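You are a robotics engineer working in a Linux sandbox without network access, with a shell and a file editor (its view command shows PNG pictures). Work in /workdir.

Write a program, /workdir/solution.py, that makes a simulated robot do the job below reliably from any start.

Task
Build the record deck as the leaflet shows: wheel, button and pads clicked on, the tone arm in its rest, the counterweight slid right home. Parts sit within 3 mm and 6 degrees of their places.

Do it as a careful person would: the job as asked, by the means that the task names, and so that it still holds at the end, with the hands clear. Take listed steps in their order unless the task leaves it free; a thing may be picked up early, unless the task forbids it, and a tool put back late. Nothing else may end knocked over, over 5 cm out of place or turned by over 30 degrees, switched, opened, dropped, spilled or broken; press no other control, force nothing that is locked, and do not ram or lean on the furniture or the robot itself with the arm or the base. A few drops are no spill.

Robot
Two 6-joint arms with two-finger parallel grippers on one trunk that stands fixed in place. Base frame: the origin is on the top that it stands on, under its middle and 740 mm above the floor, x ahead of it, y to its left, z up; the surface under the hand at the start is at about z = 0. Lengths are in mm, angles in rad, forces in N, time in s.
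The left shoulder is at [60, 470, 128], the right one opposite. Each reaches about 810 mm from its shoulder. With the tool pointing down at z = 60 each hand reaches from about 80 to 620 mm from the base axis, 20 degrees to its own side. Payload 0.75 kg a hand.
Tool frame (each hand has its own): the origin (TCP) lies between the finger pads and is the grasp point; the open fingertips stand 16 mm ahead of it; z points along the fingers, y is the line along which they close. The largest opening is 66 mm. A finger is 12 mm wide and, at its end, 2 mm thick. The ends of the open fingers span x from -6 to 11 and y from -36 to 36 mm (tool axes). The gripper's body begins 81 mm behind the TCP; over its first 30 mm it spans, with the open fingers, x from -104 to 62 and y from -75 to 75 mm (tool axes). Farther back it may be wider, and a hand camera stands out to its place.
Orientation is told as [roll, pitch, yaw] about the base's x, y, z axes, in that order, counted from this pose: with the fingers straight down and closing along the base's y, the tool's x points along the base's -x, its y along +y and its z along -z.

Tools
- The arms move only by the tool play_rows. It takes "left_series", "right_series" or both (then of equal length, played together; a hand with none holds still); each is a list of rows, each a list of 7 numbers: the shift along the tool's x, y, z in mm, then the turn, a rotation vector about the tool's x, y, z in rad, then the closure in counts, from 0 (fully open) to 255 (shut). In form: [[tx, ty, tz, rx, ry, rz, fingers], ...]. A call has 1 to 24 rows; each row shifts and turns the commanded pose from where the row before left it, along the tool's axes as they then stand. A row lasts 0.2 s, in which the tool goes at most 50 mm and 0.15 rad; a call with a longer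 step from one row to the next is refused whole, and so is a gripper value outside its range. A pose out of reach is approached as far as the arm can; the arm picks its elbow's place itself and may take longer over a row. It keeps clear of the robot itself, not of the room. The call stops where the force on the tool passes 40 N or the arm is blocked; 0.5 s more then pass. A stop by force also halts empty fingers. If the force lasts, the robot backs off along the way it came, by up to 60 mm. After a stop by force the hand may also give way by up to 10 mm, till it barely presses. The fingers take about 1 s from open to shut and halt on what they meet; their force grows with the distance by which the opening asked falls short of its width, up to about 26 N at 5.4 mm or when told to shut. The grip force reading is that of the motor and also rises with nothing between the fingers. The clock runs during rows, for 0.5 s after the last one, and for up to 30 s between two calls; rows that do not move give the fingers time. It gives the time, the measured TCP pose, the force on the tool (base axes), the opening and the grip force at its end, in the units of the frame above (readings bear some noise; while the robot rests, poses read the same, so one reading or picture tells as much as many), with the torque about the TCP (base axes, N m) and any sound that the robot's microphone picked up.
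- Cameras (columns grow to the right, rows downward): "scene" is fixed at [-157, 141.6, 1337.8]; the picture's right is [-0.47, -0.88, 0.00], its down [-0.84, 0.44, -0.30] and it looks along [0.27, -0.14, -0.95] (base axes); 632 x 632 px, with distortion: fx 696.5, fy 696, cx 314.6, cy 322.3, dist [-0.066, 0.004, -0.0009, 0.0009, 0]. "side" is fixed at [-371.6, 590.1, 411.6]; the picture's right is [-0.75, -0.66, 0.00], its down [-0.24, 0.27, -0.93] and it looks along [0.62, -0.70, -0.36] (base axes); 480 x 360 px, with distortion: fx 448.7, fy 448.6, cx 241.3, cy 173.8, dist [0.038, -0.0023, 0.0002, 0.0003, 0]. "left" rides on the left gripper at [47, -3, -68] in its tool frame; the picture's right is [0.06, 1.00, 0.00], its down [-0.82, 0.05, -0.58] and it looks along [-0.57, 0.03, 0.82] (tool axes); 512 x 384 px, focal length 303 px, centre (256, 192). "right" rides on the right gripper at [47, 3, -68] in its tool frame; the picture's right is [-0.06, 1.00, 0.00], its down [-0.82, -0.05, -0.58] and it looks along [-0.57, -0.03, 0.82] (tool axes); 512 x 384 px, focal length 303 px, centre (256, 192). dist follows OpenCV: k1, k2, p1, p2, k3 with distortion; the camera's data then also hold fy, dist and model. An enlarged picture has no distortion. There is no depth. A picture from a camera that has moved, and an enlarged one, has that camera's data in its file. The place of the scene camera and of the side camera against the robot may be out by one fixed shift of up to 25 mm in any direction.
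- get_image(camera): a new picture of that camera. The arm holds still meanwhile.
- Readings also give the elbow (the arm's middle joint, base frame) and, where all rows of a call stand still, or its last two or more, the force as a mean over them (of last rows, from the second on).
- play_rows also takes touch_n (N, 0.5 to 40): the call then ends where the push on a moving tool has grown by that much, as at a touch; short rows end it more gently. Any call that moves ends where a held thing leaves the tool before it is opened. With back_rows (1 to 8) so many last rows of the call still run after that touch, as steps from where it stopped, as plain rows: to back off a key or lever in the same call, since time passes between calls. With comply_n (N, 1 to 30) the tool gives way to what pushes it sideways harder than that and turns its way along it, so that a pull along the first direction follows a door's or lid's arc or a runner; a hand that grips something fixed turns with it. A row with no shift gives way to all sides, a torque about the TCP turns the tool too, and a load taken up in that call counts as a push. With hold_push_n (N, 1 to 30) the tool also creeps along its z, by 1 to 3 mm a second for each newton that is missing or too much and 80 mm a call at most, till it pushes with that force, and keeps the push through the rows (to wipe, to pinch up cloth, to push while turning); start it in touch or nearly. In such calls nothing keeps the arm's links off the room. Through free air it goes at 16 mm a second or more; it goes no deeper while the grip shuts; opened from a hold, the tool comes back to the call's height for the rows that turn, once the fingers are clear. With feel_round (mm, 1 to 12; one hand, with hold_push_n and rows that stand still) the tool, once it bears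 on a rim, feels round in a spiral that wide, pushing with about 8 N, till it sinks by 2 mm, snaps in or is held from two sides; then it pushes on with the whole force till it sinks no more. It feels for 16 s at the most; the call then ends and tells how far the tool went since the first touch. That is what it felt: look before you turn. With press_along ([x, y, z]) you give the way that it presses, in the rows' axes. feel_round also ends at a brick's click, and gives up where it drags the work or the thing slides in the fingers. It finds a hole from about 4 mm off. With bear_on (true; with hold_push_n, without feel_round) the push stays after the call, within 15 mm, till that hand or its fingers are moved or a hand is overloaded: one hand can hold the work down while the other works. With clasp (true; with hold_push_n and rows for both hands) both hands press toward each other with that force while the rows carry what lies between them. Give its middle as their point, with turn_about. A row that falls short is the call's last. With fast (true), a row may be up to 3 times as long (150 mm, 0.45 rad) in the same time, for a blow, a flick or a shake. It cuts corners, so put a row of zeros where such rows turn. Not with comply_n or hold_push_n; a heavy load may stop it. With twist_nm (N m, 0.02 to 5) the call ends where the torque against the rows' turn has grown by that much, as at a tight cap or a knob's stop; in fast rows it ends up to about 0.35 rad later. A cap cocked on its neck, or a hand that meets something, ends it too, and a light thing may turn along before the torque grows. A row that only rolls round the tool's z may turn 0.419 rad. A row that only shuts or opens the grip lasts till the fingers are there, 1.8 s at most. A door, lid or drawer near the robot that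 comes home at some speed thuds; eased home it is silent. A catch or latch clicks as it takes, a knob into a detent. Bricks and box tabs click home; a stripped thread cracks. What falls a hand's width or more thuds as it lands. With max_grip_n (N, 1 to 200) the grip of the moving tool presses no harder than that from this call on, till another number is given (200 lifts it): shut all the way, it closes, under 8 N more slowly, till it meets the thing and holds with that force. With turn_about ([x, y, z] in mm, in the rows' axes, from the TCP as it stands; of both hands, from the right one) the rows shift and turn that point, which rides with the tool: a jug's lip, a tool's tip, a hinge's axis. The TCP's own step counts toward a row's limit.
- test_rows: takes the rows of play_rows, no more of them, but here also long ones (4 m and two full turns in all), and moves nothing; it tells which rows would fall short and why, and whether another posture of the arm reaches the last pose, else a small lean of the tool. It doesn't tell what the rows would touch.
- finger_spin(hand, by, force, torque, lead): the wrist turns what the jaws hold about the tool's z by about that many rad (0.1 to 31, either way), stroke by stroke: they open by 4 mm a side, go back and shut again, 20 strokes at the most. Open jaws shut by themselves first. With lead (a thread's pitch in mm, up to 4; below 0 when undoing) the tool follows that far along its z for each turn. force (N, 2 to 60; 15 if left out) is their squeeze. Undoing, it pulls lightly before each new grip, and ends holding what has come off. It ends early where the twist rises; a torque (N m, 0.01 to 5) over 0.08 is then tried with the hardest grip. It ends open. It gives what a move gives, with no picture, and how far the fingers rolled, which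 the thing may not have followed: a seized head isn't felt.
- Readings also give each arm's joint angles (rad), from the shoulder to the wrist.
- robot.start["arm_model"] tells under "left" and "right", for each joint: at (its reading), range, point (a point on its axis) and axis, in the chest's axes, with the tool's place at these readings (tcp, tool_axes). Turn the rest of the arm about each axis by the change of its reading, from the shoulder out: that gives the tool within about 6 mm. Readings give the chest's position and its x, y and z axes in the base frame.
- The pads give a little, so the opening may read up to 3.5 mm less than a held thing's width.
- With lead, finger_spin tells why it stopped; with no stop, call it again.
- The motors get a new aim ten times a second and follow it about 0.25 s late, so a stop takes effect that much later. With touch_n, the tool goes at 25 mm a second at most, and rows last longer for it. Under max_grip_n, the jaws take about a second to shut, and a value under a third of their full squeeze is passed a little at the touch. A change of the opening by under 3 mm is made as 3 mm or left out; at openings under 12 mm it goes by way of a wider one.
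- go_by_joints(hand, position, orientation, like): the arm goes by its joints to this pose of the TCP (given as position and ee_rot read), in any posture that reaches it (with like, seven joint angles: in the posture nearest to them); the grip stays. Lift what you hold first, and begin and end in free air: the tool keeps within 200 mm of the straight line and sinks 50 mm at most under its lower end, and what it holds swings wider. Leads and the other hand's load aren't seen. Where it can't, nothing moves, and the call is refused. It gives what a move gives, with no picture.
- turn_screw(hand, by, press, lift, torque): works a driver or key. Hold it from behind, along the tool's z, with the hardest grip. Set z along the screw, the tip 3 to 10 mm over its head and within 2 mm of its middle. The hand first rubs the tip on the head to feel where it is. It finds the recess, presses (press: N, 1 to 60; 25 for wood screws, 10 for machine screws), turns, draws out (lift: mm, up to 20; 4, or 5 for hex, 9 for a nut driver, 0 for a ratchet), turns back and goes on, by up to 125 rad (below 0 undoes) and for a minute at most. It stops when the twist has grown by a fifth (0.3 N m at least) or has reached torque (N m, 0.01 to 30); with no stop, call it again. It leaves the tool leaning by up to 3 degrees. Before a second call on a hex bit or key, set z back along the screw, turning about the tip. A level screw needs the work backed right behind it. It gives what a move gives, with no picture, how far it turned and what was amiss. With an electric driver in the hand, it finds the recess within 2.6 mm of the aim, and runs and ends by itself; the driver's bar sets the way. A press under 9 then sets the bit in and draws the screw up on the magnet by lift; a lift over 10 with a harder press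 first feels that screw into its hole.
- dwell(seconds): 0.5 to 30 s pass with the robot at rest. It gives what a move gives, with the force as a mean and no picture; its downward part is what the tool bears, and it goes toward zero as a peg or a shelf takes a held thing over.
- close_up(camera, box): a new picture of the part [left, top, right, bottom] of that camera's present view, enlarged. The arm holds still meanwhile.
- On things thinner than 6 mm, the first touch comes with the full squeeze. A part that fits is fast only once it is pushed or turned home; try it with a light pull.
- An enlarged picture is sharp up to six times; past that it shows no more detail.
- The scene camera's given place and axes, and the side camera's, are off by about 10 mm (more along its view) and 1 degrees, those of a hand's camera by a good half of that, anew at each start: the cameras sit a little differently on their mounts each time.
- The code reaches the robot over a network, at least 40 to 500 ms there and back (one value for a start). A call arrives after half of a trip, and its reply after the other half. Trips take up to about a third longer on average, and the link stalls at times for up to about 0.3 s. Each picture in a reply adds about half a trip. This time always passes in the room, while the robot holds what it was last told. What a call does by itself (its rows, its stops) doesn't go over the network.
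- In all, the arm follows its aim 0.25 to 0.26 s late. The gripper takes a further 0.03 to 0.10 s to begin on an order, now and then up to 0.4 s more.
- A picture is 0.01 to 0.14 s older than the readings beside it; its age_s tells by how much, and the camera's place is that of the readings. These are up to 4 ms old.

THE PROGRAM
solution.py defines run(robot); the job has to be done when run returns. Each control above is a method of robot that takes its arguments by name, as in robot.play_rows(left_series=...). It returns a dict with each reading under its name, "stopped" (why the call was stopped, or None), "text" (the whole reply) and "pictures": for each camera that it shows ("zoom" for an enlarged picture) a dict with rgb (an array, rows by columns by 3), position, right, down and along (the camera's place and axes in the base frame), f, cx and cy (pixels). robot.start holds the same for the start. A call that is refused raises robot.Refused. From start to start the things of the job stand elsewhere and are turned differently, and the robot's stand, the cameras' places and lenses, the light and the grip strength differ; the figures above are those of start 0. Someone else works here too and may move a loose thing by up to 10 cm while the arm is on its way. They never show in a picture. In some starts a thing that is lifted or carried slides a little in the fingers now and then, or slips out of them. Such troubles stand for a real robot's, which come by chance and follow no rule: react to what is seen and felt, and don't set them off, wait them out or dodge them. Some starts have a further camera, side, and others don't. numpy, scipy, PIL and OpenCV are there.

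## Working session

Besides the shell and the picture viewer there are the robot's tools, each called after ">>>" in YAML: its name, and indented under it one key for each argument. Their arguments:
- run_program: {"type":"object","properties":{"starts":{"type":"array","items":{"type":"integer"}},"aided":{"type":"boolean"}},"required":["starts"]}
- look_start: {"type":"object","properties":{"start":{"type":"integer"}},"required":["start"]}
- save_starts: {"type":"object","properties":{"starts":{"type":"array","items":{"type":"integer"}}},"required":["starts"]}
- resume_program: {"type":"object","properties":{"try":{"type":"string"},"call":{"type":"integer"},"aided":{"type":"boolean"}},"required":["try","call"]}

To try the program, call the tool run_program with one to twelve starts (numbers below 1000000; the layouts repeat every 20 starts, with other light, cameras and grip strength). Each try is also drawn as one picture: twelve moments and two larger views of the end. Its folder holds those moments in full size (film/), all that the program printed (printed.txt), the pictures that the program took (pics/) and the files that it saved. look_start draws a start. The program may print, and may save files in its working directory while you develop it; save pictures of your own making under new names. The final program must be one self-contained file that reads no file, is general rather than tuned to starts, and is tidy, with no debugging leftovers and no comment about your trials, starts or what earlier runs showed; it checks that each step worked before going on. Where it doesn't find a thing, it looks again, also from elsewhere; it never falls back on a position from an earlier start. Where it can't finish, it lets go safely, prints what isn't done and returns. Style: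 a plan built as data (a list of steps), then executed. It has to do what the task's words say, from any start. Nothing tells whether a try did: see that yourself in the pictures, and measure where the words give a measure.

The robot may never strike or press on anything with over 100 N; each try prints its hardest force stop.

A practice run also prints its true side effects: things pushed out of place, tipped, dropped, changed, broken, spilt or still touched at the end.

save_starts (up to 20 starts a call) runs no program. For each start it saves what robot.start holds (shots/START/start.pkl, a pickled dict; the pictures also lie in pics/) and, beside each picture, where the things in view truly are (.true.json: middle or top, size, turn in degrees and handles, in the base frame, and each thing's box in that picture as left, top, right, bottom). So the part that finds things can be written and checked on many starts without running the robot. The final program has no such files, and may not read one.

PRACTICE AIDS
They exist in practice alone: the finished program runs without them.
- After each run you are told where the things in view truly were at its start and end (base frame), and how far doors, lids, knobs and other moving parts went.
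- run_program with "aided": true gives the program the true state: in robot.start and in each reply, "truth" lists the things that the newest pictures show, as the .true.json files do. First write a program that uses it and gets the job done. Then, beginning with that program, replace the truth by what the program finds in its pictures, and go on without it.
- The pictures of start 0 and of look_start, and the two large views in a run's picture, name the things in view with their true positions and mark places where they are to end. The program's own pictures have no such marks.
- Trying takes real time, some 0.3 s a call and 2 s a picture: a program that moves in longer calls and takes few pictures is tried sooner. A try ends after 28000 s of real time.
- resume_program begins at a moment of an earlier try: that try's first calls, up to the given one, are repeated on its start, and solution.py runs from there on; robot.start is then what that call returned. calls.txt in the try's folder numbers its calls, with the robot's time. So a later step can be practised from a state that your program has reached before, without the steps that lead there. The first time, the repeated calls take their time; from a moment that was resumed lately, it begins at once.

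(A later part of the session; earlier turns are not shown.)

```bash
cd /workdir && cat src/60_hand.py src/75_plan.py src/80_shop.py
```

```text
# ---------------------------------------------------------------- one arm with its gripper and camera

# What an arm's readings don't tell: six joint offsets, a step of the camera's mount, a step of the arm's base.
FLAW_SPREAD = np.r_[np.array([0.5, 0.4, 0.4, 2, 2, 2]) * DEG, 6, 6, 6, np.full(3, 0.6 * DEG),
                    5, 4, 1.5, np.array([0.3, 0.4, 0.1]) * DEG]
FULL_OPENING = 66.0
SHAKE = 1.3
LEVELS = (0, 70, 100, 130, 170, 220, 290)
DRAWN_IN = np.array([-22, 100, 0, 102, 0]) * DEG


class Setback(Exception):
    """Something went otherwise than planned."""


def closure_for(opening):
    return int(np.clip(round(255 * (1 - opening / FULL_OPENING)), 0, 255))


class Hand:
    """Poses are true ones, in the base frame, unless they are called told (as the motors read them)."""

    def __init__(self, robot, name):
        self.robot, self.name = robot, name
        self.flaws = np.zeros(len(FLAW_SPREAD))
        self.note(robot.start)
        self.told_mount = inv(self.told) @ View(robot.start["pictures"][name]).told
        self.aim, self.closure, self.trim = self.told, 0, np.zeros(6)
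        self.load, self.load_pose, self.heard_click = None, None, False

    def note(self, reply):
        self.reply = reply
        self.told = told_pose(reply, self.name)
        self.q = joints_at(self.name, self.told, told_joints(reply, self.name))
        self.opening = reply[self.name + "_gripper_width"]
        return reply

    def tool_at(self, q, flaws=None):
        flaws = self.flaws if flaws is None else flaws
        return nudged(chain(self.name, q + flaws[:6])[2], flaws[12:], SHOULDER[self.name])

    def mount(self, flaws=None):
        return self.told_mount @ nudged(np.eye(4), (self.flaws if flaws is None else flaws)[6:12])

    @property
    def tool(self):
        return self.tool_at(self.q)

    @property
    def held(self):
        """The pose of the load."""
        return self.tool @ self.load_pose

    def postures(self, T):
        """The joint readings at which the tool truly is at T."""
        base = nudged(np.eye(4), self.flaws[12:], SHOULDER[self.name])
        return [q - self.flaws[:6] for q in postures(self.name, inv(base) @ T)]

    def joints_for(self, T, near):
        return min(self.postures(T) or [near], key=lambda q: norm(q - near))

    def posture(self, T, near=None):
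        """A sound posture for T (if given, close to another), or None."""
        sound = [q for q in self.postures(T) if joint_room(q) > 4 * DEG and abs(q[4]) > 10 * DEG and q[2] > 24 * DEG
                 and (near is None or (abs(q - near).max() < 50 * DEG and q[4] * near[4] > 0))]
        return min(sound, key=lambda q: abs(q[3]) + 0.4 * abs(q[5]), default=None)

    def body(self, opening=None):
        """Points on the gripper and on what it holds, in the tool's frame."""
        points = gripper_points(round(self.opening if opening is None else opening))
        return points if self.load is None else np.vstack([points, apply(self.load_pose, self.load.shape.corners)])

    def as_things(self, q):
        """The gripper and the arm's links in a posture, with room round them."""
        places = chain(self.name, q)[0][[1, 2, 4, 5]]
        links = [block((-55, -55, -30), (55, 55, norm(end - start)), place=pose(start, swing(Z, end - start)))
                 for start, end in zip(places, places[1:])]
        gripper = Shape(*fingers(0).solids, *[block(low - 20, high + 20) for low, high in PALM_BOXES])
        return [Thing("gripper", gripper, self.tool_at(q)), Thing("arm", Shape(*links), np.eye(4))]

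    def raised(self, q, level):
        """A posture like q in which the hand is above a level, drawn in if the arm would be too short."""
        T = self.tool_at(q)
        rise = level - apply(T, self.body())[:, 2].min()
        inward = unit((SHOULDER[self.name] - chain(self.name, q)[0][4]) * (1, 1, 0))
        for draw in (0, 0.2, -0.2, 0.4, 0.7, -0.5, 1.0):
            higher = q if rise < 1 else self.posture(shifted(T, rise * (Z + draw * inward)), q)
            if higher is not None:
                return higher
        return None

    def is_clear(self, start, end, relief, margin, gap):
        """Whether the joints' straight way between two postures keeps clear of things."""
        body = self.body()
        return all(relief.gap(np.vstack([apply(self.tool_at(q), body), link_points(self.name, q)]), margin) > gap
                   for q in np.linspace(start, end, 2 + int(abs(end - start).max() / (2 * DEG))))

    def exits(self, q, relief, gap):
        """The postures to which the hand can rise from q, by their levels."""
        raised = {level: self.raised(q, level) for level in LEVELS}
        return {level: up for level, up in raised.items() if up is not None and self.is_clear(q, up, relief, 2, gap)}

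    def route(self, goal, relief):
        """Postures that lead over everything from above the hand to above a goal, with the arm drawn in if need be."""
        ups, overs = self.exits(self.q, relief, -4), self.exits(goal, relief, 0)
        first, last = (np.r_[q[0], DRAWN_IN] for q in (self.q, goal))
        for margin in (18, 7, 2):
            is_free = functools.partial(self.is_clear, relief=relief, margin=margin, gap=22)
            for level in LEVELS:
                if level in ups and level in overs and is_free(ups[level], overs[level]):
                    return [ups[level], overs[level]]
            up = next((q for q in ups.values() if is_free(q, first)), None)
            over = next((q for q in overs.values() if is_free(last, q)), None)
            if up is not None and over is not None and is_free(first, last):
                return [up, first, last, over]
        raise Setback(f"the {self.name} arm has no clear way")

    def transit(self, goal, relief):
        """Goes to a posture: straight up, over everything by the joints, and straight down."""
        up, *onward = self.route(goal, relief)
        if up is not self.q:
            self.move((self.tool_at(up), 120))
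        for q in onward:
            self.travel(q)
        if onward[-1] is not goal:
            self.move((self.tool_at(goal), 100))

    def travel(self, q):
        """Goes by the joints to these readings, by halves where the robot finds the way too roundabout."""
        middle, half = slack_band(self.name, q)
        ahead = q + middle + half * np.clip((q - self.q) / FRICTION, -1, 1)
        aim = chain(self.name, ahead)[2]
        try:
            reply = self.robot.go_by_joints(
                hand=self.name, position=aim[:3, 3].tolist(),
                orientation=Rotation.from_matrix(aim[:3, :3] @ TOOL_DOWN).as_euler("xyz").tolist(),
                like=np.insert(ahead * joint_signs(self.name), 2, 0).tolist())
        except self.robot.Refused as why:
            if abs(q - self.q).max() < 20 * DEG:
                raise Setback(f"the {self.name} arm won't go there ({why})")
            self.travel((self.q + q) / 2)
            self.travel(q)
        else:
            self.arrive(reply, aim)

    def anchor(self):
        """Tells the arm to stay where it is, whatever it was aiming at."""
        self.travel(self.q)

    def play(self, aims, **options):
        """Plays rows through some aims for the joints."""
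        rows, ends = [], [self.aim]
        for aim in aims:
            way = difference(chain(self.name, aim)[2], ends[-1])
            start, count = ends[-1], 1 + int(max(norm(way[:3]) / 48, norm(way[3:]) / 0.14))
            for k in range(count):
                step = inv(ends[-1]) @ nudged(start, way * (k + 1) / count)
                shift, spin = step[:3, 3].round(1), turn_of(step).round(4)
                rows.append([*shift.tolist(), *spin.tolist(), self.closure])
                ends.append(ends[-1] @ pose(shift, turn(spin)))
        for first in range(0, len(rows), 24):
            reply = self.robot.play_rows(**{self.name + "_series": rows[first:first + 24]}, **options)
            self.arrive(reply, ends[min(first + 24, len(rows))])

    def arrive(self, reply, aim):
        self.note(reply)
        self.aim = self.told if reply["stopped"] else aim
        self.heard_click |= bool(re.search("heard.*(snap|click)", reply["text"]))
        if reply["stopped"] or "out of reach" in reply["text"]:
            raise Setback(reply["stopped"] or f"the {self.name} arm fell short")

    def move(self, *legs, loose=(), **options):
        """Goes straight from pose to pose; each leg is (pose, speed in mm a second).

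        Each joint is led by what its friction will hold back, but the loose ones are shaken
        instead, so that they give way to the least push.
        """
        start, path = self.tool, [self.q]
        for end, speed in legs:
            way = difference(end, start)
            count = 1 + int(max(norm(way[:3]) / (0.2 * speed), norm(way[3:]) / 0.12))
            for k in range(count):
                path.append(self.joints_for(nudged(start, way * (k + 1) / count), path[-1]))
            start = end
        aims = []
        for k in [*range(1, len(path)), len(path) - 1]:
            middle, half = slack_band(self.name, path[k])
            ways = np.clip((path[min(k + 1, len(path) - 1)] - path[max(k - 2, 0)]) / (0.25 * FRICTION), -1, 1)
            ways[list(loose)] = SHAKE * (-1) ** len(aims)
            aims.append(path[k] + middle + self.trim + half * ways)
        self.play(aims + [path[-1] + middle + self.trim], **options)

    def levers(self, point):
        """How a point that rides with the tool moves, and how the tool turns, with each joint."""
        J = jacobian(self.name, self.q)
        return np.vstack([J[:3] + np.cross(J[3:].T, point - self.tool[:3, 3]).T, J[3:]])

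    def light_joints(self, axis):
        return steering(jacobian(self.name, self.q), axis)[0]

    def ease(self, change, loose, rows=6, bend=0.0):
        """Changes the posture by a little while the loose joints are shaken free of their friction."""
        middle, half = slack_band(self.name, self.q)
        change = change * min(1.0, 3 * DEG / (abs(change).max() + 1e-9))
        ways, rest = np.sign(change), self.q + middle + self.trim + bend
        aims = []
        for k in range(rows):
            ways[loose] = SHAKE * (-1) ** k
            aims.append(rest + change * min(1, (k + 1) / (rows - 3)) + half * ways)
        self.play(aims + [rest + change])

    def bend_for(self, force, point):
        """How far the joints' aims have to lead for the tool to put a force on a point."""
        return 1e-3 * (force @ self.levers(point)[:3]) / STIFFNESS

    def stiffen(self, force):
        """Takes up the joints' slack, so that the fingertips stand still against a push."""
        middle, half = slack_band(self.name, self.q)
        self.play([self.q + middle + np.clip(self.bend_for(force, self.tool[:3, 3]), -0.8 * half, 0.8 * half)])

    def correction(self, rider, goal, with_turn, driving=True):
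        """The change of a few joints that takes a frame riding with the tool to a goal: two light ones steer it,
        one may drive it along the goal's z axis, and the last may turn it about that axis."""
        light, now = self.light_joints(goal[:3, 2]), self.tool @ rider
        to_goal = np.kron(np.eye(2), goal[:3, :3].T)
        levers, way = to_goal @ self.levers(now[:3, 3]), to_goal @ difference(goal, now)
        drive = min((j for j in range(5) if j not in light),
                    key=lambda j: norm(np.linalg.solve(levers[:3, [*light, j]] + 1e-6 * np.eye(3), Z)))
        joints, rows = light + [drive] * driving + [5] * with_turn, [0, 1] + [2] * driving + [5] * with_turn
        change = np.zeros(6)
        change[joints] = np.linalg.solve(levers[np.ix_(rows, joints)], way[rows])
        return change, light + [5] * with_turn

    def miss(self, rider, goal):
        """Where a frame riding with the tool stands against a goal, in the goal's axes."""
        return difference(inv(goal) @ self.tool @ rider, np.eye(4))

    def settle(self, rider, goal, with_turn=False):
        """Lines a riding frame up with a goal's z axis, and learns by how much the light joints fall short."""
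        for _ in range(6):
            change, light = self.correction(rider, goal, with_turn, driving=False)
            wanted = self.q + change
            self.ease(change, light)
            self.trim[light] = np.clip(self.trim + 0.6 * (wanted - self.q), -DEG, DEG)[light]
            miss = self.miss(rider, goal)
            if norm(miss[:2]) < 0.4 and not (with_turn and abs(miss[5]) > 0.3 * DEG):
                return

    def drive(self, rider, goal, most, with_turn=False):
        """Drives a riding frame down a goal's z axis in short strokes, pressing harder while it lags.

        Ends at the goal, at a click, or where the most force gets it no farther; gives the way that is left.
        """
        force, stroke = 0.0, 3.0
        left = self.miss(rider, goal)[2]
        while left > 0.3 and not self.heard_click:
            stroke = min(stroke, left + 1)
            try:
                self.ease(*self.correction(rider, goal @ pose((left - stroke) * Z), with_turn),
                          bend=self.bend_for(-force * goal[:3, 2], (self.tool @ rider)[:3, 3]))
            except Setback as why:
                if "force" not in str(why):
                    raise
                break
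            gained, left = left - self.miss(rider, goal)[2], self.miss(rider, goal)[2]
            if gained < 0.5 and force >= most:
                break
            lag = 1 - gained / stroke
            force = float(np.clip(force + (5 * lag if lag > 0.3 or lag < 0 else 0), 0, most))
            stroke = 3.0 if lag > 0.3 or force else 6.0
        return left

    def set_opening(self, opening, **options):
        self.closure = closure_for(opening)
        self.play([self.q + slack_band(self.name, self.q)[0] + self.trim], **options)

    def viewpoint(self, point, yaw, lean, distance):
        """The tool's pose at which the camera looks at a point; yaw counts from the arm's own direction."""
        x, y, _ = point - SHOULDER[self.name]
        R = turn(Z * (math.atan2(y, x) + yaw)) @ turn(-Y * lean) @ TOOL_DOWN
        return pose(point - R @ apply(self.mount(), distance * Z), R)

    def view_of(self, picture):
        view = View(picture)
        view.q = joints_at(self.name, view.told @ inv(self.told_mount), self.q)
        return self.orient(view)

    def orient(self, view):
        """Sets a view's camera, and marks the fingers in it, by the flaws as they are now known."""
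        view.tool = self.tool_at(view.q)
        view.camera = view.tool @ self.mount()
        view.covered[:] = 0
        view.cover(fingers(self.opening), view.tool)
        return view

    def outlook(self):
        """A view in the tool's frame that marks what the fingers and the load hide from the camera."""
        view = View(self.robot.start["pictures"][self.name], self.mount())
        view.cover(fingers(self.opening), np.eye(4))
        if self.load:
            view.cover(self.load.shape, self.load_pose)
        return view

    def look(self, points=None):
        """The camera's whole picture, or an enlarged one of the part that holds some points."""
        if points is None:
            return self.view_of(self.robot.get_image(camera=self.name)["pictures"][self.name])
        whole = self.outlook()
        box = whole.box_round(whole.pixels(apply(inv(self.tool), points)))
        return self.view_of(self.robot.close_up(camera=self.name, box=box)["pictures"]["zoom"])

    def mosaic(self):
        """A top view, pieced together from enlarged quarters of the camera's picture."""
        size = self.outlook().size
        boxes = [np.round(np.r_[corner * size, (corner + 0.55) * size]).astype(int).tolist()
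                 for corner in np.array([(0, 0), (0.45, 0), (0, 0.45), (0.45, 0.45)])]
        tiles = [self.view_of(self.robot.close_up(camera=self.name, box=box)["pictures"]["zoom"]) for box in boxes]
        eye = tiles[0].eye
        rim = np.vstack([tile.on_level(tile.size * [(0, 0), (0, 1), (1, 0), (1, 1)], 0) for tile in tiles])[:, :2]
        return top_view(tiles, np.maximum(rim.min(axis=0), eye[:2] - eye[2]), np.minimum(rim.max(axis=0), eye[:2] + eye[2]),
                        500 / eye[2])
# ---------------------------------------------------------------- the leaflet's steps

# A part goes onto another, to a seat in that one's frame, by sliding a depth along the seat's z axis.
Step = collections.namedtuple("Step", "part onto seat depth clicks", defaults=[False])

PLAN = [
    Step("bearing", "plinth", pose((*BEARING_AT, -21.4)), 21.4),
    Step("spindle", "bearing", pose((0, 0, 0.5)), 30.5),
    Step("wheel", "plinth", pose((*WHEEL_AT, 3.2)), 10.8, clicks=True),
    Step("button", "plinth", pose((*BUTTON_AT, 3.2)), 10.8, clicks=True),
    Step("platter", "spindle", pose((0, 0, 39)), 34),
    Step("pad 1", "platter", THIRDS[0] @ pose((56, 0, 13.8)), 7.2, clicks=True),
    Step("pad 2", "platter", THIRDS[2] @ pose((56, 0, 13.8)), 7.2, clicks=True),
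    Step("pad 3", "platter", THIRDS[1] @ pose((56, 0, 13.8)), 7.2, clicks=True),
    Step("rest", "plinth", pose((*REST_AT, -21.4)), 21.4),
    Step("pillar", "plinth", pose((*PILLAR_AT, -21.4)), 21.4),
    Step("tone arm", "pillar", pose((0, 0, 60)), 12),
    Step("weight", "tone arm", pose((11, 0, 8), swing(Z, X)), 23),
]


def kind_of(name):
    return KINDS[name.rstrip(" 123")]
# ---------------------------------------------------------------- the robot at its bench

PARKED = {"left": pose((330, 560, 260), TOOL_DOWN), "right": pose((330, -560, 260), TOOL_DOWN)}
# By how much a piece of the deck may have tilted and turned since it was last seen.
PLAY = {"plinth": (1e-4, 0.6 * DEG), "platter": (1.2 * DEG, 2 * DEG), "tone arm": (1e-4, 0.6 * DEG)}


class Shop:
    """Both hands and what is known of the bench."""

    def __init__(self, robot):
        self.robot, self.bench = robot, Bench()
        self.hands = [Hand(robot, name) for name in SHOULDER]

    def park(self, hand, beside=()):
        if norm(hand.tool[:3, 3] - PARKED[hand.name][:3, 3]) > 40:
            hand.transit(hand.posture(PARKED[hand.name]), self.bench.relief(hand.load, beside=beside))

    def go(self, hand, T, near=None, beside=()):
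        """Takes a hand to a pose, beside the other arm if that is given, or else with that one out of the way."""
        q = hand.posture(T, near)
        if q is None:
            raise Setback(f"the {hand.name} arm can't get there")
        for other in self.hands:
            if other is not hand and not beside:
                self.park(other)
        hand.transit(q, self.bench.relief(hand.load, beside=beside))

    def calibrate(self):
        """Has each hand look at the plinth from several sides, and from more of them while its views disagree."""
        calibration, unsure = Calibration(self.hands, self.bench["plinth"].T), self.hands
        for farther in (0, 30, 60):
            for hand, ((x, y), yaw, lean, distance) in itertools.product(unsure, CALIBRATION_VIEWS):
                point = apply(self.bench["plinth"].T, (x, y if hand.name == "left" else -y, 0))
                with contextlib.suppress(Setback):
                    self.go(hand, hand.viewpoint(point, (yaw + farther / 3) * DEG, lean * DEG, distance + farther))
                    calibration.views.append((hand, hand.look()))
            unsure = calibration.work_out()
            if not unsure:
                for name in ("plinth", *FURNITURE):
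                    self.bench.place(name, calibration.plinth @ inv(calibration.guess) @ self.bench[name].T)
                return
        raise Setback("the hands' cameras can't be calibrated")

    def face(self, point, distance=190):
        """Takes the nearer hand, opened wide, to where its camera looks down on a point; gives that hand."""
        relief = self.bench.relief()
        for hand in sorted(self.hands, key=lambda hand: norm(point - SHOULDER[hand.name])):
            for lean, yaw, farther in itertools.product((-15, 5, 25, -35), (0, 40, -40, 90, -90), (0, 40)):
                T = hand.viewpoint(point, yaw * DEG, lean * DEG, distance + farther)
                q = hand.posture(T)
                if q is not None and strain(q) < 2 and hand.is_clear(q, q, relief, 18, 22):
                    hand.set_opening(FULL_OPENING)
                    self.go(hand, T)
                    return hand
        raise Setback("no hand can look there")

    def confirm(self, part, hand):
        """Measures a loose part from where the hand is; it has to be about where it was thought to be."""
        view = hand.look(around(part.corners, 10))
        hidden, middle = hidden_by(self.bench.others(part)), part.corners.mean(axis=0)
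        upright, is_round = abs(part.T[2, 2]) > 0.999, kind_of(part.name).is_round
        slack = spread(3, (0.4 if upright else 3) * DEG, (1e-4 if upright and is_round else 4 * DEG), rise=1.2)
        starts = (part.T, slide(part.shape, [part.T], view, 10, 0.7, hidden))
        best = max((fit(part.shape, T, [view], slack, 3, 0.6, hidden, middle) for T in starts), key=lambda f: f.evidence)
        if best.support < 0.3:
            raise Setback("it isn't where it was")
        part.T = best.T

    def refit(self, thing, views, point, *ignored):
        """Measures anew where a piece of the deck is near a point, in one view after another; the deck shifts with it.

        The platter may have tipped toward that point.
        """
        hidden, T = hidden_by(self.bench.others(thing, *ignored)), thing.T
        tilt, yaw = PLAY.get(thing.name, (1e-4, 1e-4))
        about, starts = apply(inv(T), point), [T]
        if thing.name == "platter":
            axis, about = unit(np.cross(Z, about)), np.zeros(3)
            starts = [T @ pose(rotation=turn(axis * angle * DEG)) for angle in (0, -2.5, 2.5, 5)]
        for view in views:
            settled = functools.partial(fit, thing.shape, views=[view], slack=spread(1.5, tilt, yaw, rise=0.02),
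                                        step=0.8, hidden=hidden, about=apply(T, about))
            best = max((settled(start, reach=2) for start in starts), key=lambda f: f.evidence)
            if best.support < 0.4 and view is views[0]:
                turns = [T @ pose(rotation=turn(Z * k * yaw)) for k in range(-6, 7)]
                start = level_with(T, slide(thing.shape, turns, view, 15, 1, hidden), view)
                best = max(best, settled(start, reach=3), key=lambda f: f.evidence)
            if best.support < 0.2:
                raise Setback(f"the {thing.name} isn't where it was")
            T, starts, tilt, yaw = best.T, [best.T], min(tilt, 0.1 * DEG), min(yaw, 0.2 * DEG)
        self.bench.place("plinth", shifted(self.bench["plinth"].T, T[:3, 3] - thing.T[:3, 3]))
        self.bench.place(thing.name, T)
```

```bash
cd /workdir && cat src/85_work.py
```

```text
# ---------------------------------------------------------------- putting one part in its place

PAD_POINT = np.array([PAD_MIDDLE, 0, 10.0])
SEARCH = [(0, 0), (0, 0), (0.9, 0), (-0.9, 0), (0, 0.9), (0, -0.9)]
GIVE = 12.0
PRESS_LEANS = np.array([0, 10, -10, 20, -20]) * DEG


def touching(point, rotation, opening):
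    """The tool's pose with this rotation at which the lowest end of its fingertips is at a point."""
    corners = finger_ends(opening).corners @ rotation.T
    return pose(point - corners[corners[:, 2] < corners[:, 2].min() + 0.6].mean(axis=0), rotation)


class Fitter:
    """Does one step of the plan."""

    def __init__(self, shop, step):
        self.shop, self.bench, self.hands = shop, shop.bench, shop.hands
        self.step, self.kind = step, kind_of(step.part)
        self.part, self.receiver = self.bench[step.part], self.bench[step.onto]
        self.is_on = self.clicked = False
        self.tips, self.tried = step.onto == "platter", []

    @property
    def seat(self):
        return self.receiver.T @ self.step.seat

    @property
    def mouth(self):
        """Where the part's end begins to slide onto its seat."""
        return self.seat @ pose(self.step.depth * Z)

    def target(self):
        way_out = self.seat[:3, 2]
        return Station([self.seat @ spin for spin in self.kind.turns], self.bench.relief(self.part), way_out,
                       min(10, self.step.depth - 6) if way_out[2] > 0.9 else 0)

    def fetch(self):
        """Takes the part in a grasp in which it can be seated; it may be set down and taken anew for that."""
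        for _ in range(5):
            target = self.target()
            source = Station(self.kind.aliases(self.part.T), target.relief, shunned=self.tried)
            direct = best_carry(self.hands, self.kind, source, target)
            detour = None
            if direct is None or direct.cost > 11:
                detour = best_detour(self.hands, self.kind, source, target, direct.cost - 2 if direct else math.inf)
            if detour is None and direct is None:
                raise Setback("no hand can take it")
            hand = self.take(detour or direct)
            if hand and detour is None:
                return hand
            if hand:
                self.set_down(hand, self.kind.aliases(detour.leave.part))
        raise Setback("it can't be turned the right way")

    def take(self, carry):
        """Gives the hand that has taken the part, or None if a close look shows that the grasp won't do."""
        hand, part = carry.hand, self.part
        part.T = carry.take.part
        self.tried.append(carry.take.q)
        hand.set_opening(carry.take.opening)
        self.shop.go(hand, part.T @ carry.grasp.tool @ pose(-HOVER * Z), carry.take.q)
        self.shop.confirm(part, hand)
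        if Station([part.T], self.bench.relief(part)).hold(hand, carry.grasp) is None:
            return None
        tool = part.T @ carry.grasp.tool
        hand.move((tool @ pose(-16 * Z), 60), (tool, 30))
        hand.set_opening(0)
        if abs(hand.opening + 1.5 - carry.grasp.width) > 3:
            self.let_go(hand, carry.take.opening)
            raise Setback("the fingers didn't close on it")
        hand.load, hand.load_pose = part, inv(hand.tool) @ part.T
        hand.move((shifted(hand.tool, 18 * Z), 25), loose=hand.light_joints(Z))
        hand.move((shifted(hand.tool, 30 * Z), 60))
        self.inspect(hand, firm=False)
        self.tried.pop()
        return hand

    def inspect(self, hand, firm=True):
        """Measures how the part sits in the fingers, in which it may have slid or swung."""
        shape = pad_shape(hand.opening + 1.3) if self.part.shape is PAD else self.part.shape
        view = hand.look(around(apply(hand.held, shape.corners), 9))
        T, axes, pivot = view.tool @ hand.load_pose, np.kron(np.eye(2), view.tool[:3, :3]), apply(view.tool, PAD_POINT)
        slack = axes @ np.diag(np.r_[2, 0.8, 2, np.array([2, 4, 2]) * DEG] ** 2) @ axes.T

        def settled(start, looseness=1.0):
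            return fit(shape, start, [view], slack * looseness ** 2, 3 * looseness, 0.5, about=pivot)

        def slid(angle):
            swung = nudged(T, np.r_[0, 0, 0, view.tool[:3, 1] * angle * DEG], pivot)
            return slide(shape, [shifted(swung, depth * view.camera[:3, 2]) for depth in (0, -5, 5, 10)], view, 10, 0.7)

        far = max((settled(slid(angle)) for angle in (0, 9, -9, 19, -19, 30, -30)), key=lambda f: f.evidence)
        rated = [(0, settled(far.T)), (1.5, settled(T))] + [(3, settled(T, 0.1))] * firm
        best = max(rated, key=lambda r: r[0] + r[1].evidence)[1]
        if best.support < 0.3:
            raise Setback("it isn't seen in the fingers")
        hand.load_pose = inv(view.tool) @ best.T
        return best

    def hold_for(self, hand, station):
        hold = station.hold(hand, Grasp(inv(hand.load_pose), hand.opening + 1.5, 0))
        if hold is None:
            raise Setback("it can't be brought there as it is held")
        return hold

    def set_down(self, hand, poses):
        hold = self.hold_for(hand, Station(poses, self.bench.relief(self.part), Z, 4))
        tool = shifted(hold.part @ inv(hand.load_pose), hold.short * Z)
        self.shop.go(hand, shifted(tool, 40 * Z), hold.q)
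        hand.move((shifted(tool, 10 * Z), 60), (tool, 20))
        self.let_go(hand, hold.opening)
        self.part.T = hold.part
        self.shop.confirm(self.part, hand)

    def let_go(self, hand, opening):
        if hand.load:
            self.part.T = hand.held
        hand.set_opening(opening)
        hand.load = None
        hand.move((hand.tool @ pose(-12 * Z), 30), (hand.tool @ pose(-HOVER * Z), 80))

    def sight(self, hand, hold):
        """Looks past the load at the seat, and notes where the thing that has it stands."""
        mouth, R = self.mouth[:3, 3], (hold.part @ inv(hand.load_pose))[:3, :3]
        relief, body, outlook = self.bench.relief(self.part), hand.body(), hand.outlook()
        for ahead, aside in itertools.product((105, 130, 160), (30, -30, 45, -45, 60, -60, 80, -80)):
            T = pose(mouth - R @ (8, aside, ahead), R)
            if (hand.posture(T, hold.q) is not None and relief.gap(apply(T, body), 11) > 12
                    and outlook.shows(outlook.pixels(apply(inv(T), around(mouth, 7)))).all()):
                break
        else:
            return
        self.shop.go(hand, T, hold.q)
        self.refit(hand, hand.look(), hand.look(around(mouth, 24)))

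    def refit(self, hand, *views):
        for view in views if hand.load else ():
            view.cover(self.part.shape, view.tool @ hand.load_pose)
        self.shop.refit(self.receiver, views, self.mouth[:3, 3], hand.load)

    def insert(self, hand):
        """Slips the part onto its seat, slides it home as far as the fingers have room, and lets go.

        A pad is left loose on its pin, by which it turns the platter back to its place.
        """
        for offset in SEARCH:
            self.sight(hand, self.hold_for(hand, self.target()))
            hold = self.hold_for(hand, self.target())
            spin, axis = inv(self.seat) @ hold.part, self.seat[:3, 2]
            aim = pose((*offset, 0)) @ spin
            self.shop.go(hand, shifted(self.mouth @ aim @ inv(hand.load_pose), 22 * axis), hold.q)
            self.inspect(hand)
            hand.move((shifted(self.mouth @ aim @ inv(hand.load_pose), 6 * axis), 25))
            if self.slip_on(hand, aim):
                break
            hand.move((shifted(hand.tool, 20 * axis), 25))
            self.inspect(hand)
        else:
            raise Setback("it doesn't slip onto its seat")
        self.is_on = True
        if self.tips:
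            self.bench.place("platter", self.bench.home("platter"))
            hand.settle(hand.load_pose, self.seat)
        else:
            grip, force = pose(apply(inv(hand.load_pose), PAD_POINT)[2] * Z), 18 if axis[2] > 0.9 else 7
            end = self.seat @ pose((hold.short or -GIVE * self.step.clicks) * Z) @ spin
            hand.drive(hand.load_pose @ grip, end @ grip, force, not self.kind.is_round)
        self.let_go(hand, hold.opening)

    def slip_on(self, hand, aim):
        """Brings the part's end through the mouth, at a pose in its frame; tells whether it went in."""
        with_turn, goal = not self.kind.is_round, self.mouth @ aim
        hand.settle(hand.load_pose, goal, with_turn)
        for _ in range(3 + self.tips):
            depth = min(-3.5, hand.miss(hand.load_pose, goal)[2] - 3)
            hand.ease(*hand.correction(hand.load_pose, goal @ pose(depth * Z), with_turn), 9)
            if hand.miss(hand.load_pose, goal)[2] < -1.7 - self.tips:
                self.inspect(hand)
                if self.tips:
                    self.refit(hand, hand.look())
                miss = hand.miss(hand.load_pose, self.mouth @ aim)
                if norm(miss[:2]) > 2.8 or goal[2, 3] - self.mouth[2, 3] > 4:
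                    return False
                if miss[2] < -1.5 - self.tips / 2:
                    return True
        return False

    def standing_out(self, hand):
        """Looks how far the part stands out from its place; None if it isn't on its seat."""
        step, shape = self.step, self.part.shape
        view = hand.look(around(apply(self.seat, shape.corners), step.depth / 2 + 10))
        if step.onto in ("platter", "tone arm"):
            self.refit(hand, hand.look())
        home, axis, hidden = self.seat, self.seat[:3, 2], hidden_by(self.bench.others(self.part))
        slack = spread(0.5, 1.5 * DEG, 1e-4 if self.kind.is_round else 3 * DEG, axis, 2)
        T, support, *_ = max((fit(shape, shifted(home, out * axis), [view], slack, 1.5, 0.6, hidden)
                             for out in np.arange(0, step.depth, 2.5)), key=lambda f: f.evidence)
        miss = difference(inv(home) @ T, np.eye(4))
        if support < 0.25 or norm(miss[:2]) > 2 or norm(miss[3:]) > 4.5 * DEG:
            return None
        self.part.T = shifted(home, miss[2] * axis)
        return miss[2]

    def touches(self, poses, grasps, relief, hands):
        """The cheapest way for one of some hands to bring its empty fingers into one of some grasps, or None."""
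        station = Station(poses, relief, Z, shunned=self.tried)
        holds = [(station.hold(hand, grasp), hand, grasp) for hand in hands for grasp in grasps]
        return min((Carry(hold.cost + grasp.cost, hand, grasp, hold, None) for hold, hand, grasp in holds if hold),
                   key=lambda touch: touch.cost, default=None)

    def approach(self, touch, beside=()):
        """Brings a hand to 6 mm above a touch; gives the touched frame in the tool's."""
        if touch is None:
            raise Setback("no hand can press it")
        hand, tool = touch.hand, touch.take.part @ touch.grasp.tool
        self.tried.append(touch.take.q)
        hand.set_opening(touch.take.opening)
        self.shop.go(hand, tool @ pose(-HOVER * Z), touch.take.q, beside)
        hand.move((shifted(tool, 14 * Z), 80), (shifted(tool, 6 * Z), 40))
        self.tried.pop()
        return inv(touch.grasp.tool)

    @staticmethod
    def withdraw(hand):
        hand.move((shifted(hand.tool, 10 * Z), 40), (shifted(hand.tool, 10 * Z) @ pose(-45 * Z), 80))

    def crown_touch(self, hands, beside=()):
        opening, top = self.kind.crown
        grasps = [Grasp(touching((0, 0, 0), turn(Y * lean) @ TOOL_DOWN, opening), opening - 9, 3 * abs(lean))
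                  for lean in PRESS_LEANS]
        spins = HALF_TURNS if self.kind.turns is HALF_TURNS else ANY_TURN
        return self.touches([self.part.T @ pose(top * Z) @ spin for spin in spins], grasps,
                            self.bench.relief(self.part, beside=beside), hands)

    def press(self, out, touch, beside=()):
        """Presses on the part with two fingertips till it clicks or goes no farther; gives the hand."""
        rider, hand, crown = self.approach(touch, beside), touch.hand, touch.take.part
        hand.settle(rider, crown)
        hand.heard_click = False
        hand.drive(rider, crown @ pose(-(out + GIVE) * Z), 26)
        self.withdraw(hand)
        return hand

    def press_braced(self, out):
        """Presses a pad while the other hand holds down the platter's rim across from it; gives a hand that looks on."""
        level = self.bench.home("platter")
        across = heading(self.receiver.T @ self.step.seat) + math.pi
        rim = pose(level[:3, 3], turn(Z * across)) @ pose((82, 0, 13.3))
        grasps = [Grasp(touching((0, 0, 0), turn(Y * lean * DEG) @ turn(Z * spin * DEG) @ TOOL_DOWN, 2), -7,
                        abs(spin) / 90 + (28 - lean) / 6) for lean in (16, 28) for spin in range(-90, 91, 30)]
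        pairs = []
        for holder, presser in itertools.permutations(self.hands):
            brace = self.touches([rim], grasps, self.bench.relief(self.receiver), [holder])
            arm = brace and holder.as_things(brace.take.q)
            touch = brace and self.crown_touch([presser], arm)
            if touch:
                pairs.append((brace.cost + touch.cost, brace, touch, arm))
        _, brace, touch, arm = min(pairs, key=lambda pair: pair[0], default=(None,) * 4)
        rider = self.approach(brace)
        brace.hand.settle(rider, rim)
        brace.hand.heard_click = False
        brace.hand.drive(rider, rim, 5)
        brace.hand.stiffen(-14 * Z)
        self.shop.park(self.press(out, touch, arm), arm)
        brace.hand.drive(rider, rim, 5)
        self.withdraw(brace.hand)
        return self.shop.face(self.mouth[:3, 3])

    def squeeze(self, out):
        """Pinches the weight and the tone arm's hub together, so that nothing pushes the deck; gives the hand."""
        width = min(FULL_OPENING - 9, 34 + 1.5 * out)
        middle = self.receiver.T @ pose((6 + max(out / 4, out + 17 - width / 2), 0, 13.3), turn(Z * math.pi / 2))
        grasps = [Grasp(pose(rotation=turn(Y * lean) @ TOOL_DOWN) @ pose((-FINGER_MIDDLE, 0, -PAD_END)), width, abs(lean))
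                  for lean in PRESS_LEANS]
        touch = self.touches([middle @ half for half in HALF_TURNS], grasps, self.bench.relief(self.part, self.receiver), self.hands)
        rider, hand = self.approach(touch), touch.hand
        hand.move((touch.take.part @ inv(rider), 25))
        hand.set_opening(0)
        hand.ease(np.zeros(6), hand.light_joints(Z))
        self.let_go(hand, width + 9)
        return hand

    def secure(self, hand):
        """Presses the part till it is seen to be home and, if it has to, has clicked."""
        for presses in range(4):
            self.clicked |= any(either.heard_click for either in self.hands)
            out = self.standing_out(hand)
            if out is None:
                self.is_on = False
                raise Setback("it isn't on its seat")
            if out < (2.2 if presses or self.clicked else 1.0) and (self.clicked or not self.step.clicks or presses > 1):
                self.part.T, self.bench.seated[self.step.part] = self.seat, self.step
                return
            if presses == 3:
                raise Setback("it doesn't go home")
            if self.tips:
                hand = self.press_braced(out)
            else:
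                hand = self.press(out, self.crown_touch(self.hands)) if self.kind.crown else self.squeeze(out)

    def recover(self, keep):
        """Draws the hands back after a setback. Gives the hand that keeps the part, or finds the part anew."""
        for hand in self.hands:
            hand.anchor()
            if hand.load and hand.opening < 3:
                hand.load = None
            if hand.load and not self.is_on:
                near_seat = norm(hand.held[:3, 3] - self.mouth[:3, 3]) < 12
                way = self.seat[:3, 2] if near_seat else Z
                hand.move((shifted(hand.tool, 20 * way), 20), loose=hand.light_joints(way))
                self.inspect(hand)
                if keep:
                    return hand
                relief = self.bench.relief(self.part)
                self.set_down(hand, [A for T in stopovers(relief, hand, self.kind) for A in self.kind.aliases(T)])
            elif hand.load or self.bench.relief().gap(apply(hand.tool, hand.body()), 18) < 20:
                self.let_go(hand, hand.opening + 10 * bool(hand.load))
        if self.is_on:
            return self.shop.face(self.mouth[:3, 3])
        self.shop.locate(self.part)
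        return None

    def run(self, attempts=6):
        """Tells whether the step got done."""
        hand = None
        for attempt in range(attempts):
            try:
                if attempt:
                    hand = self.recover(keep=attempt % 2 == 1)
                if not self.is_on:
                    hand = hand or self.fetch()
                    for either in self.hands:
                        either.heard_click = self.clicked = False
                    self.insert(hand)
                self.secure(hand)
                return True
            except Setback as why:
                print(f"{self.step.part}: {why}")
        return False
```

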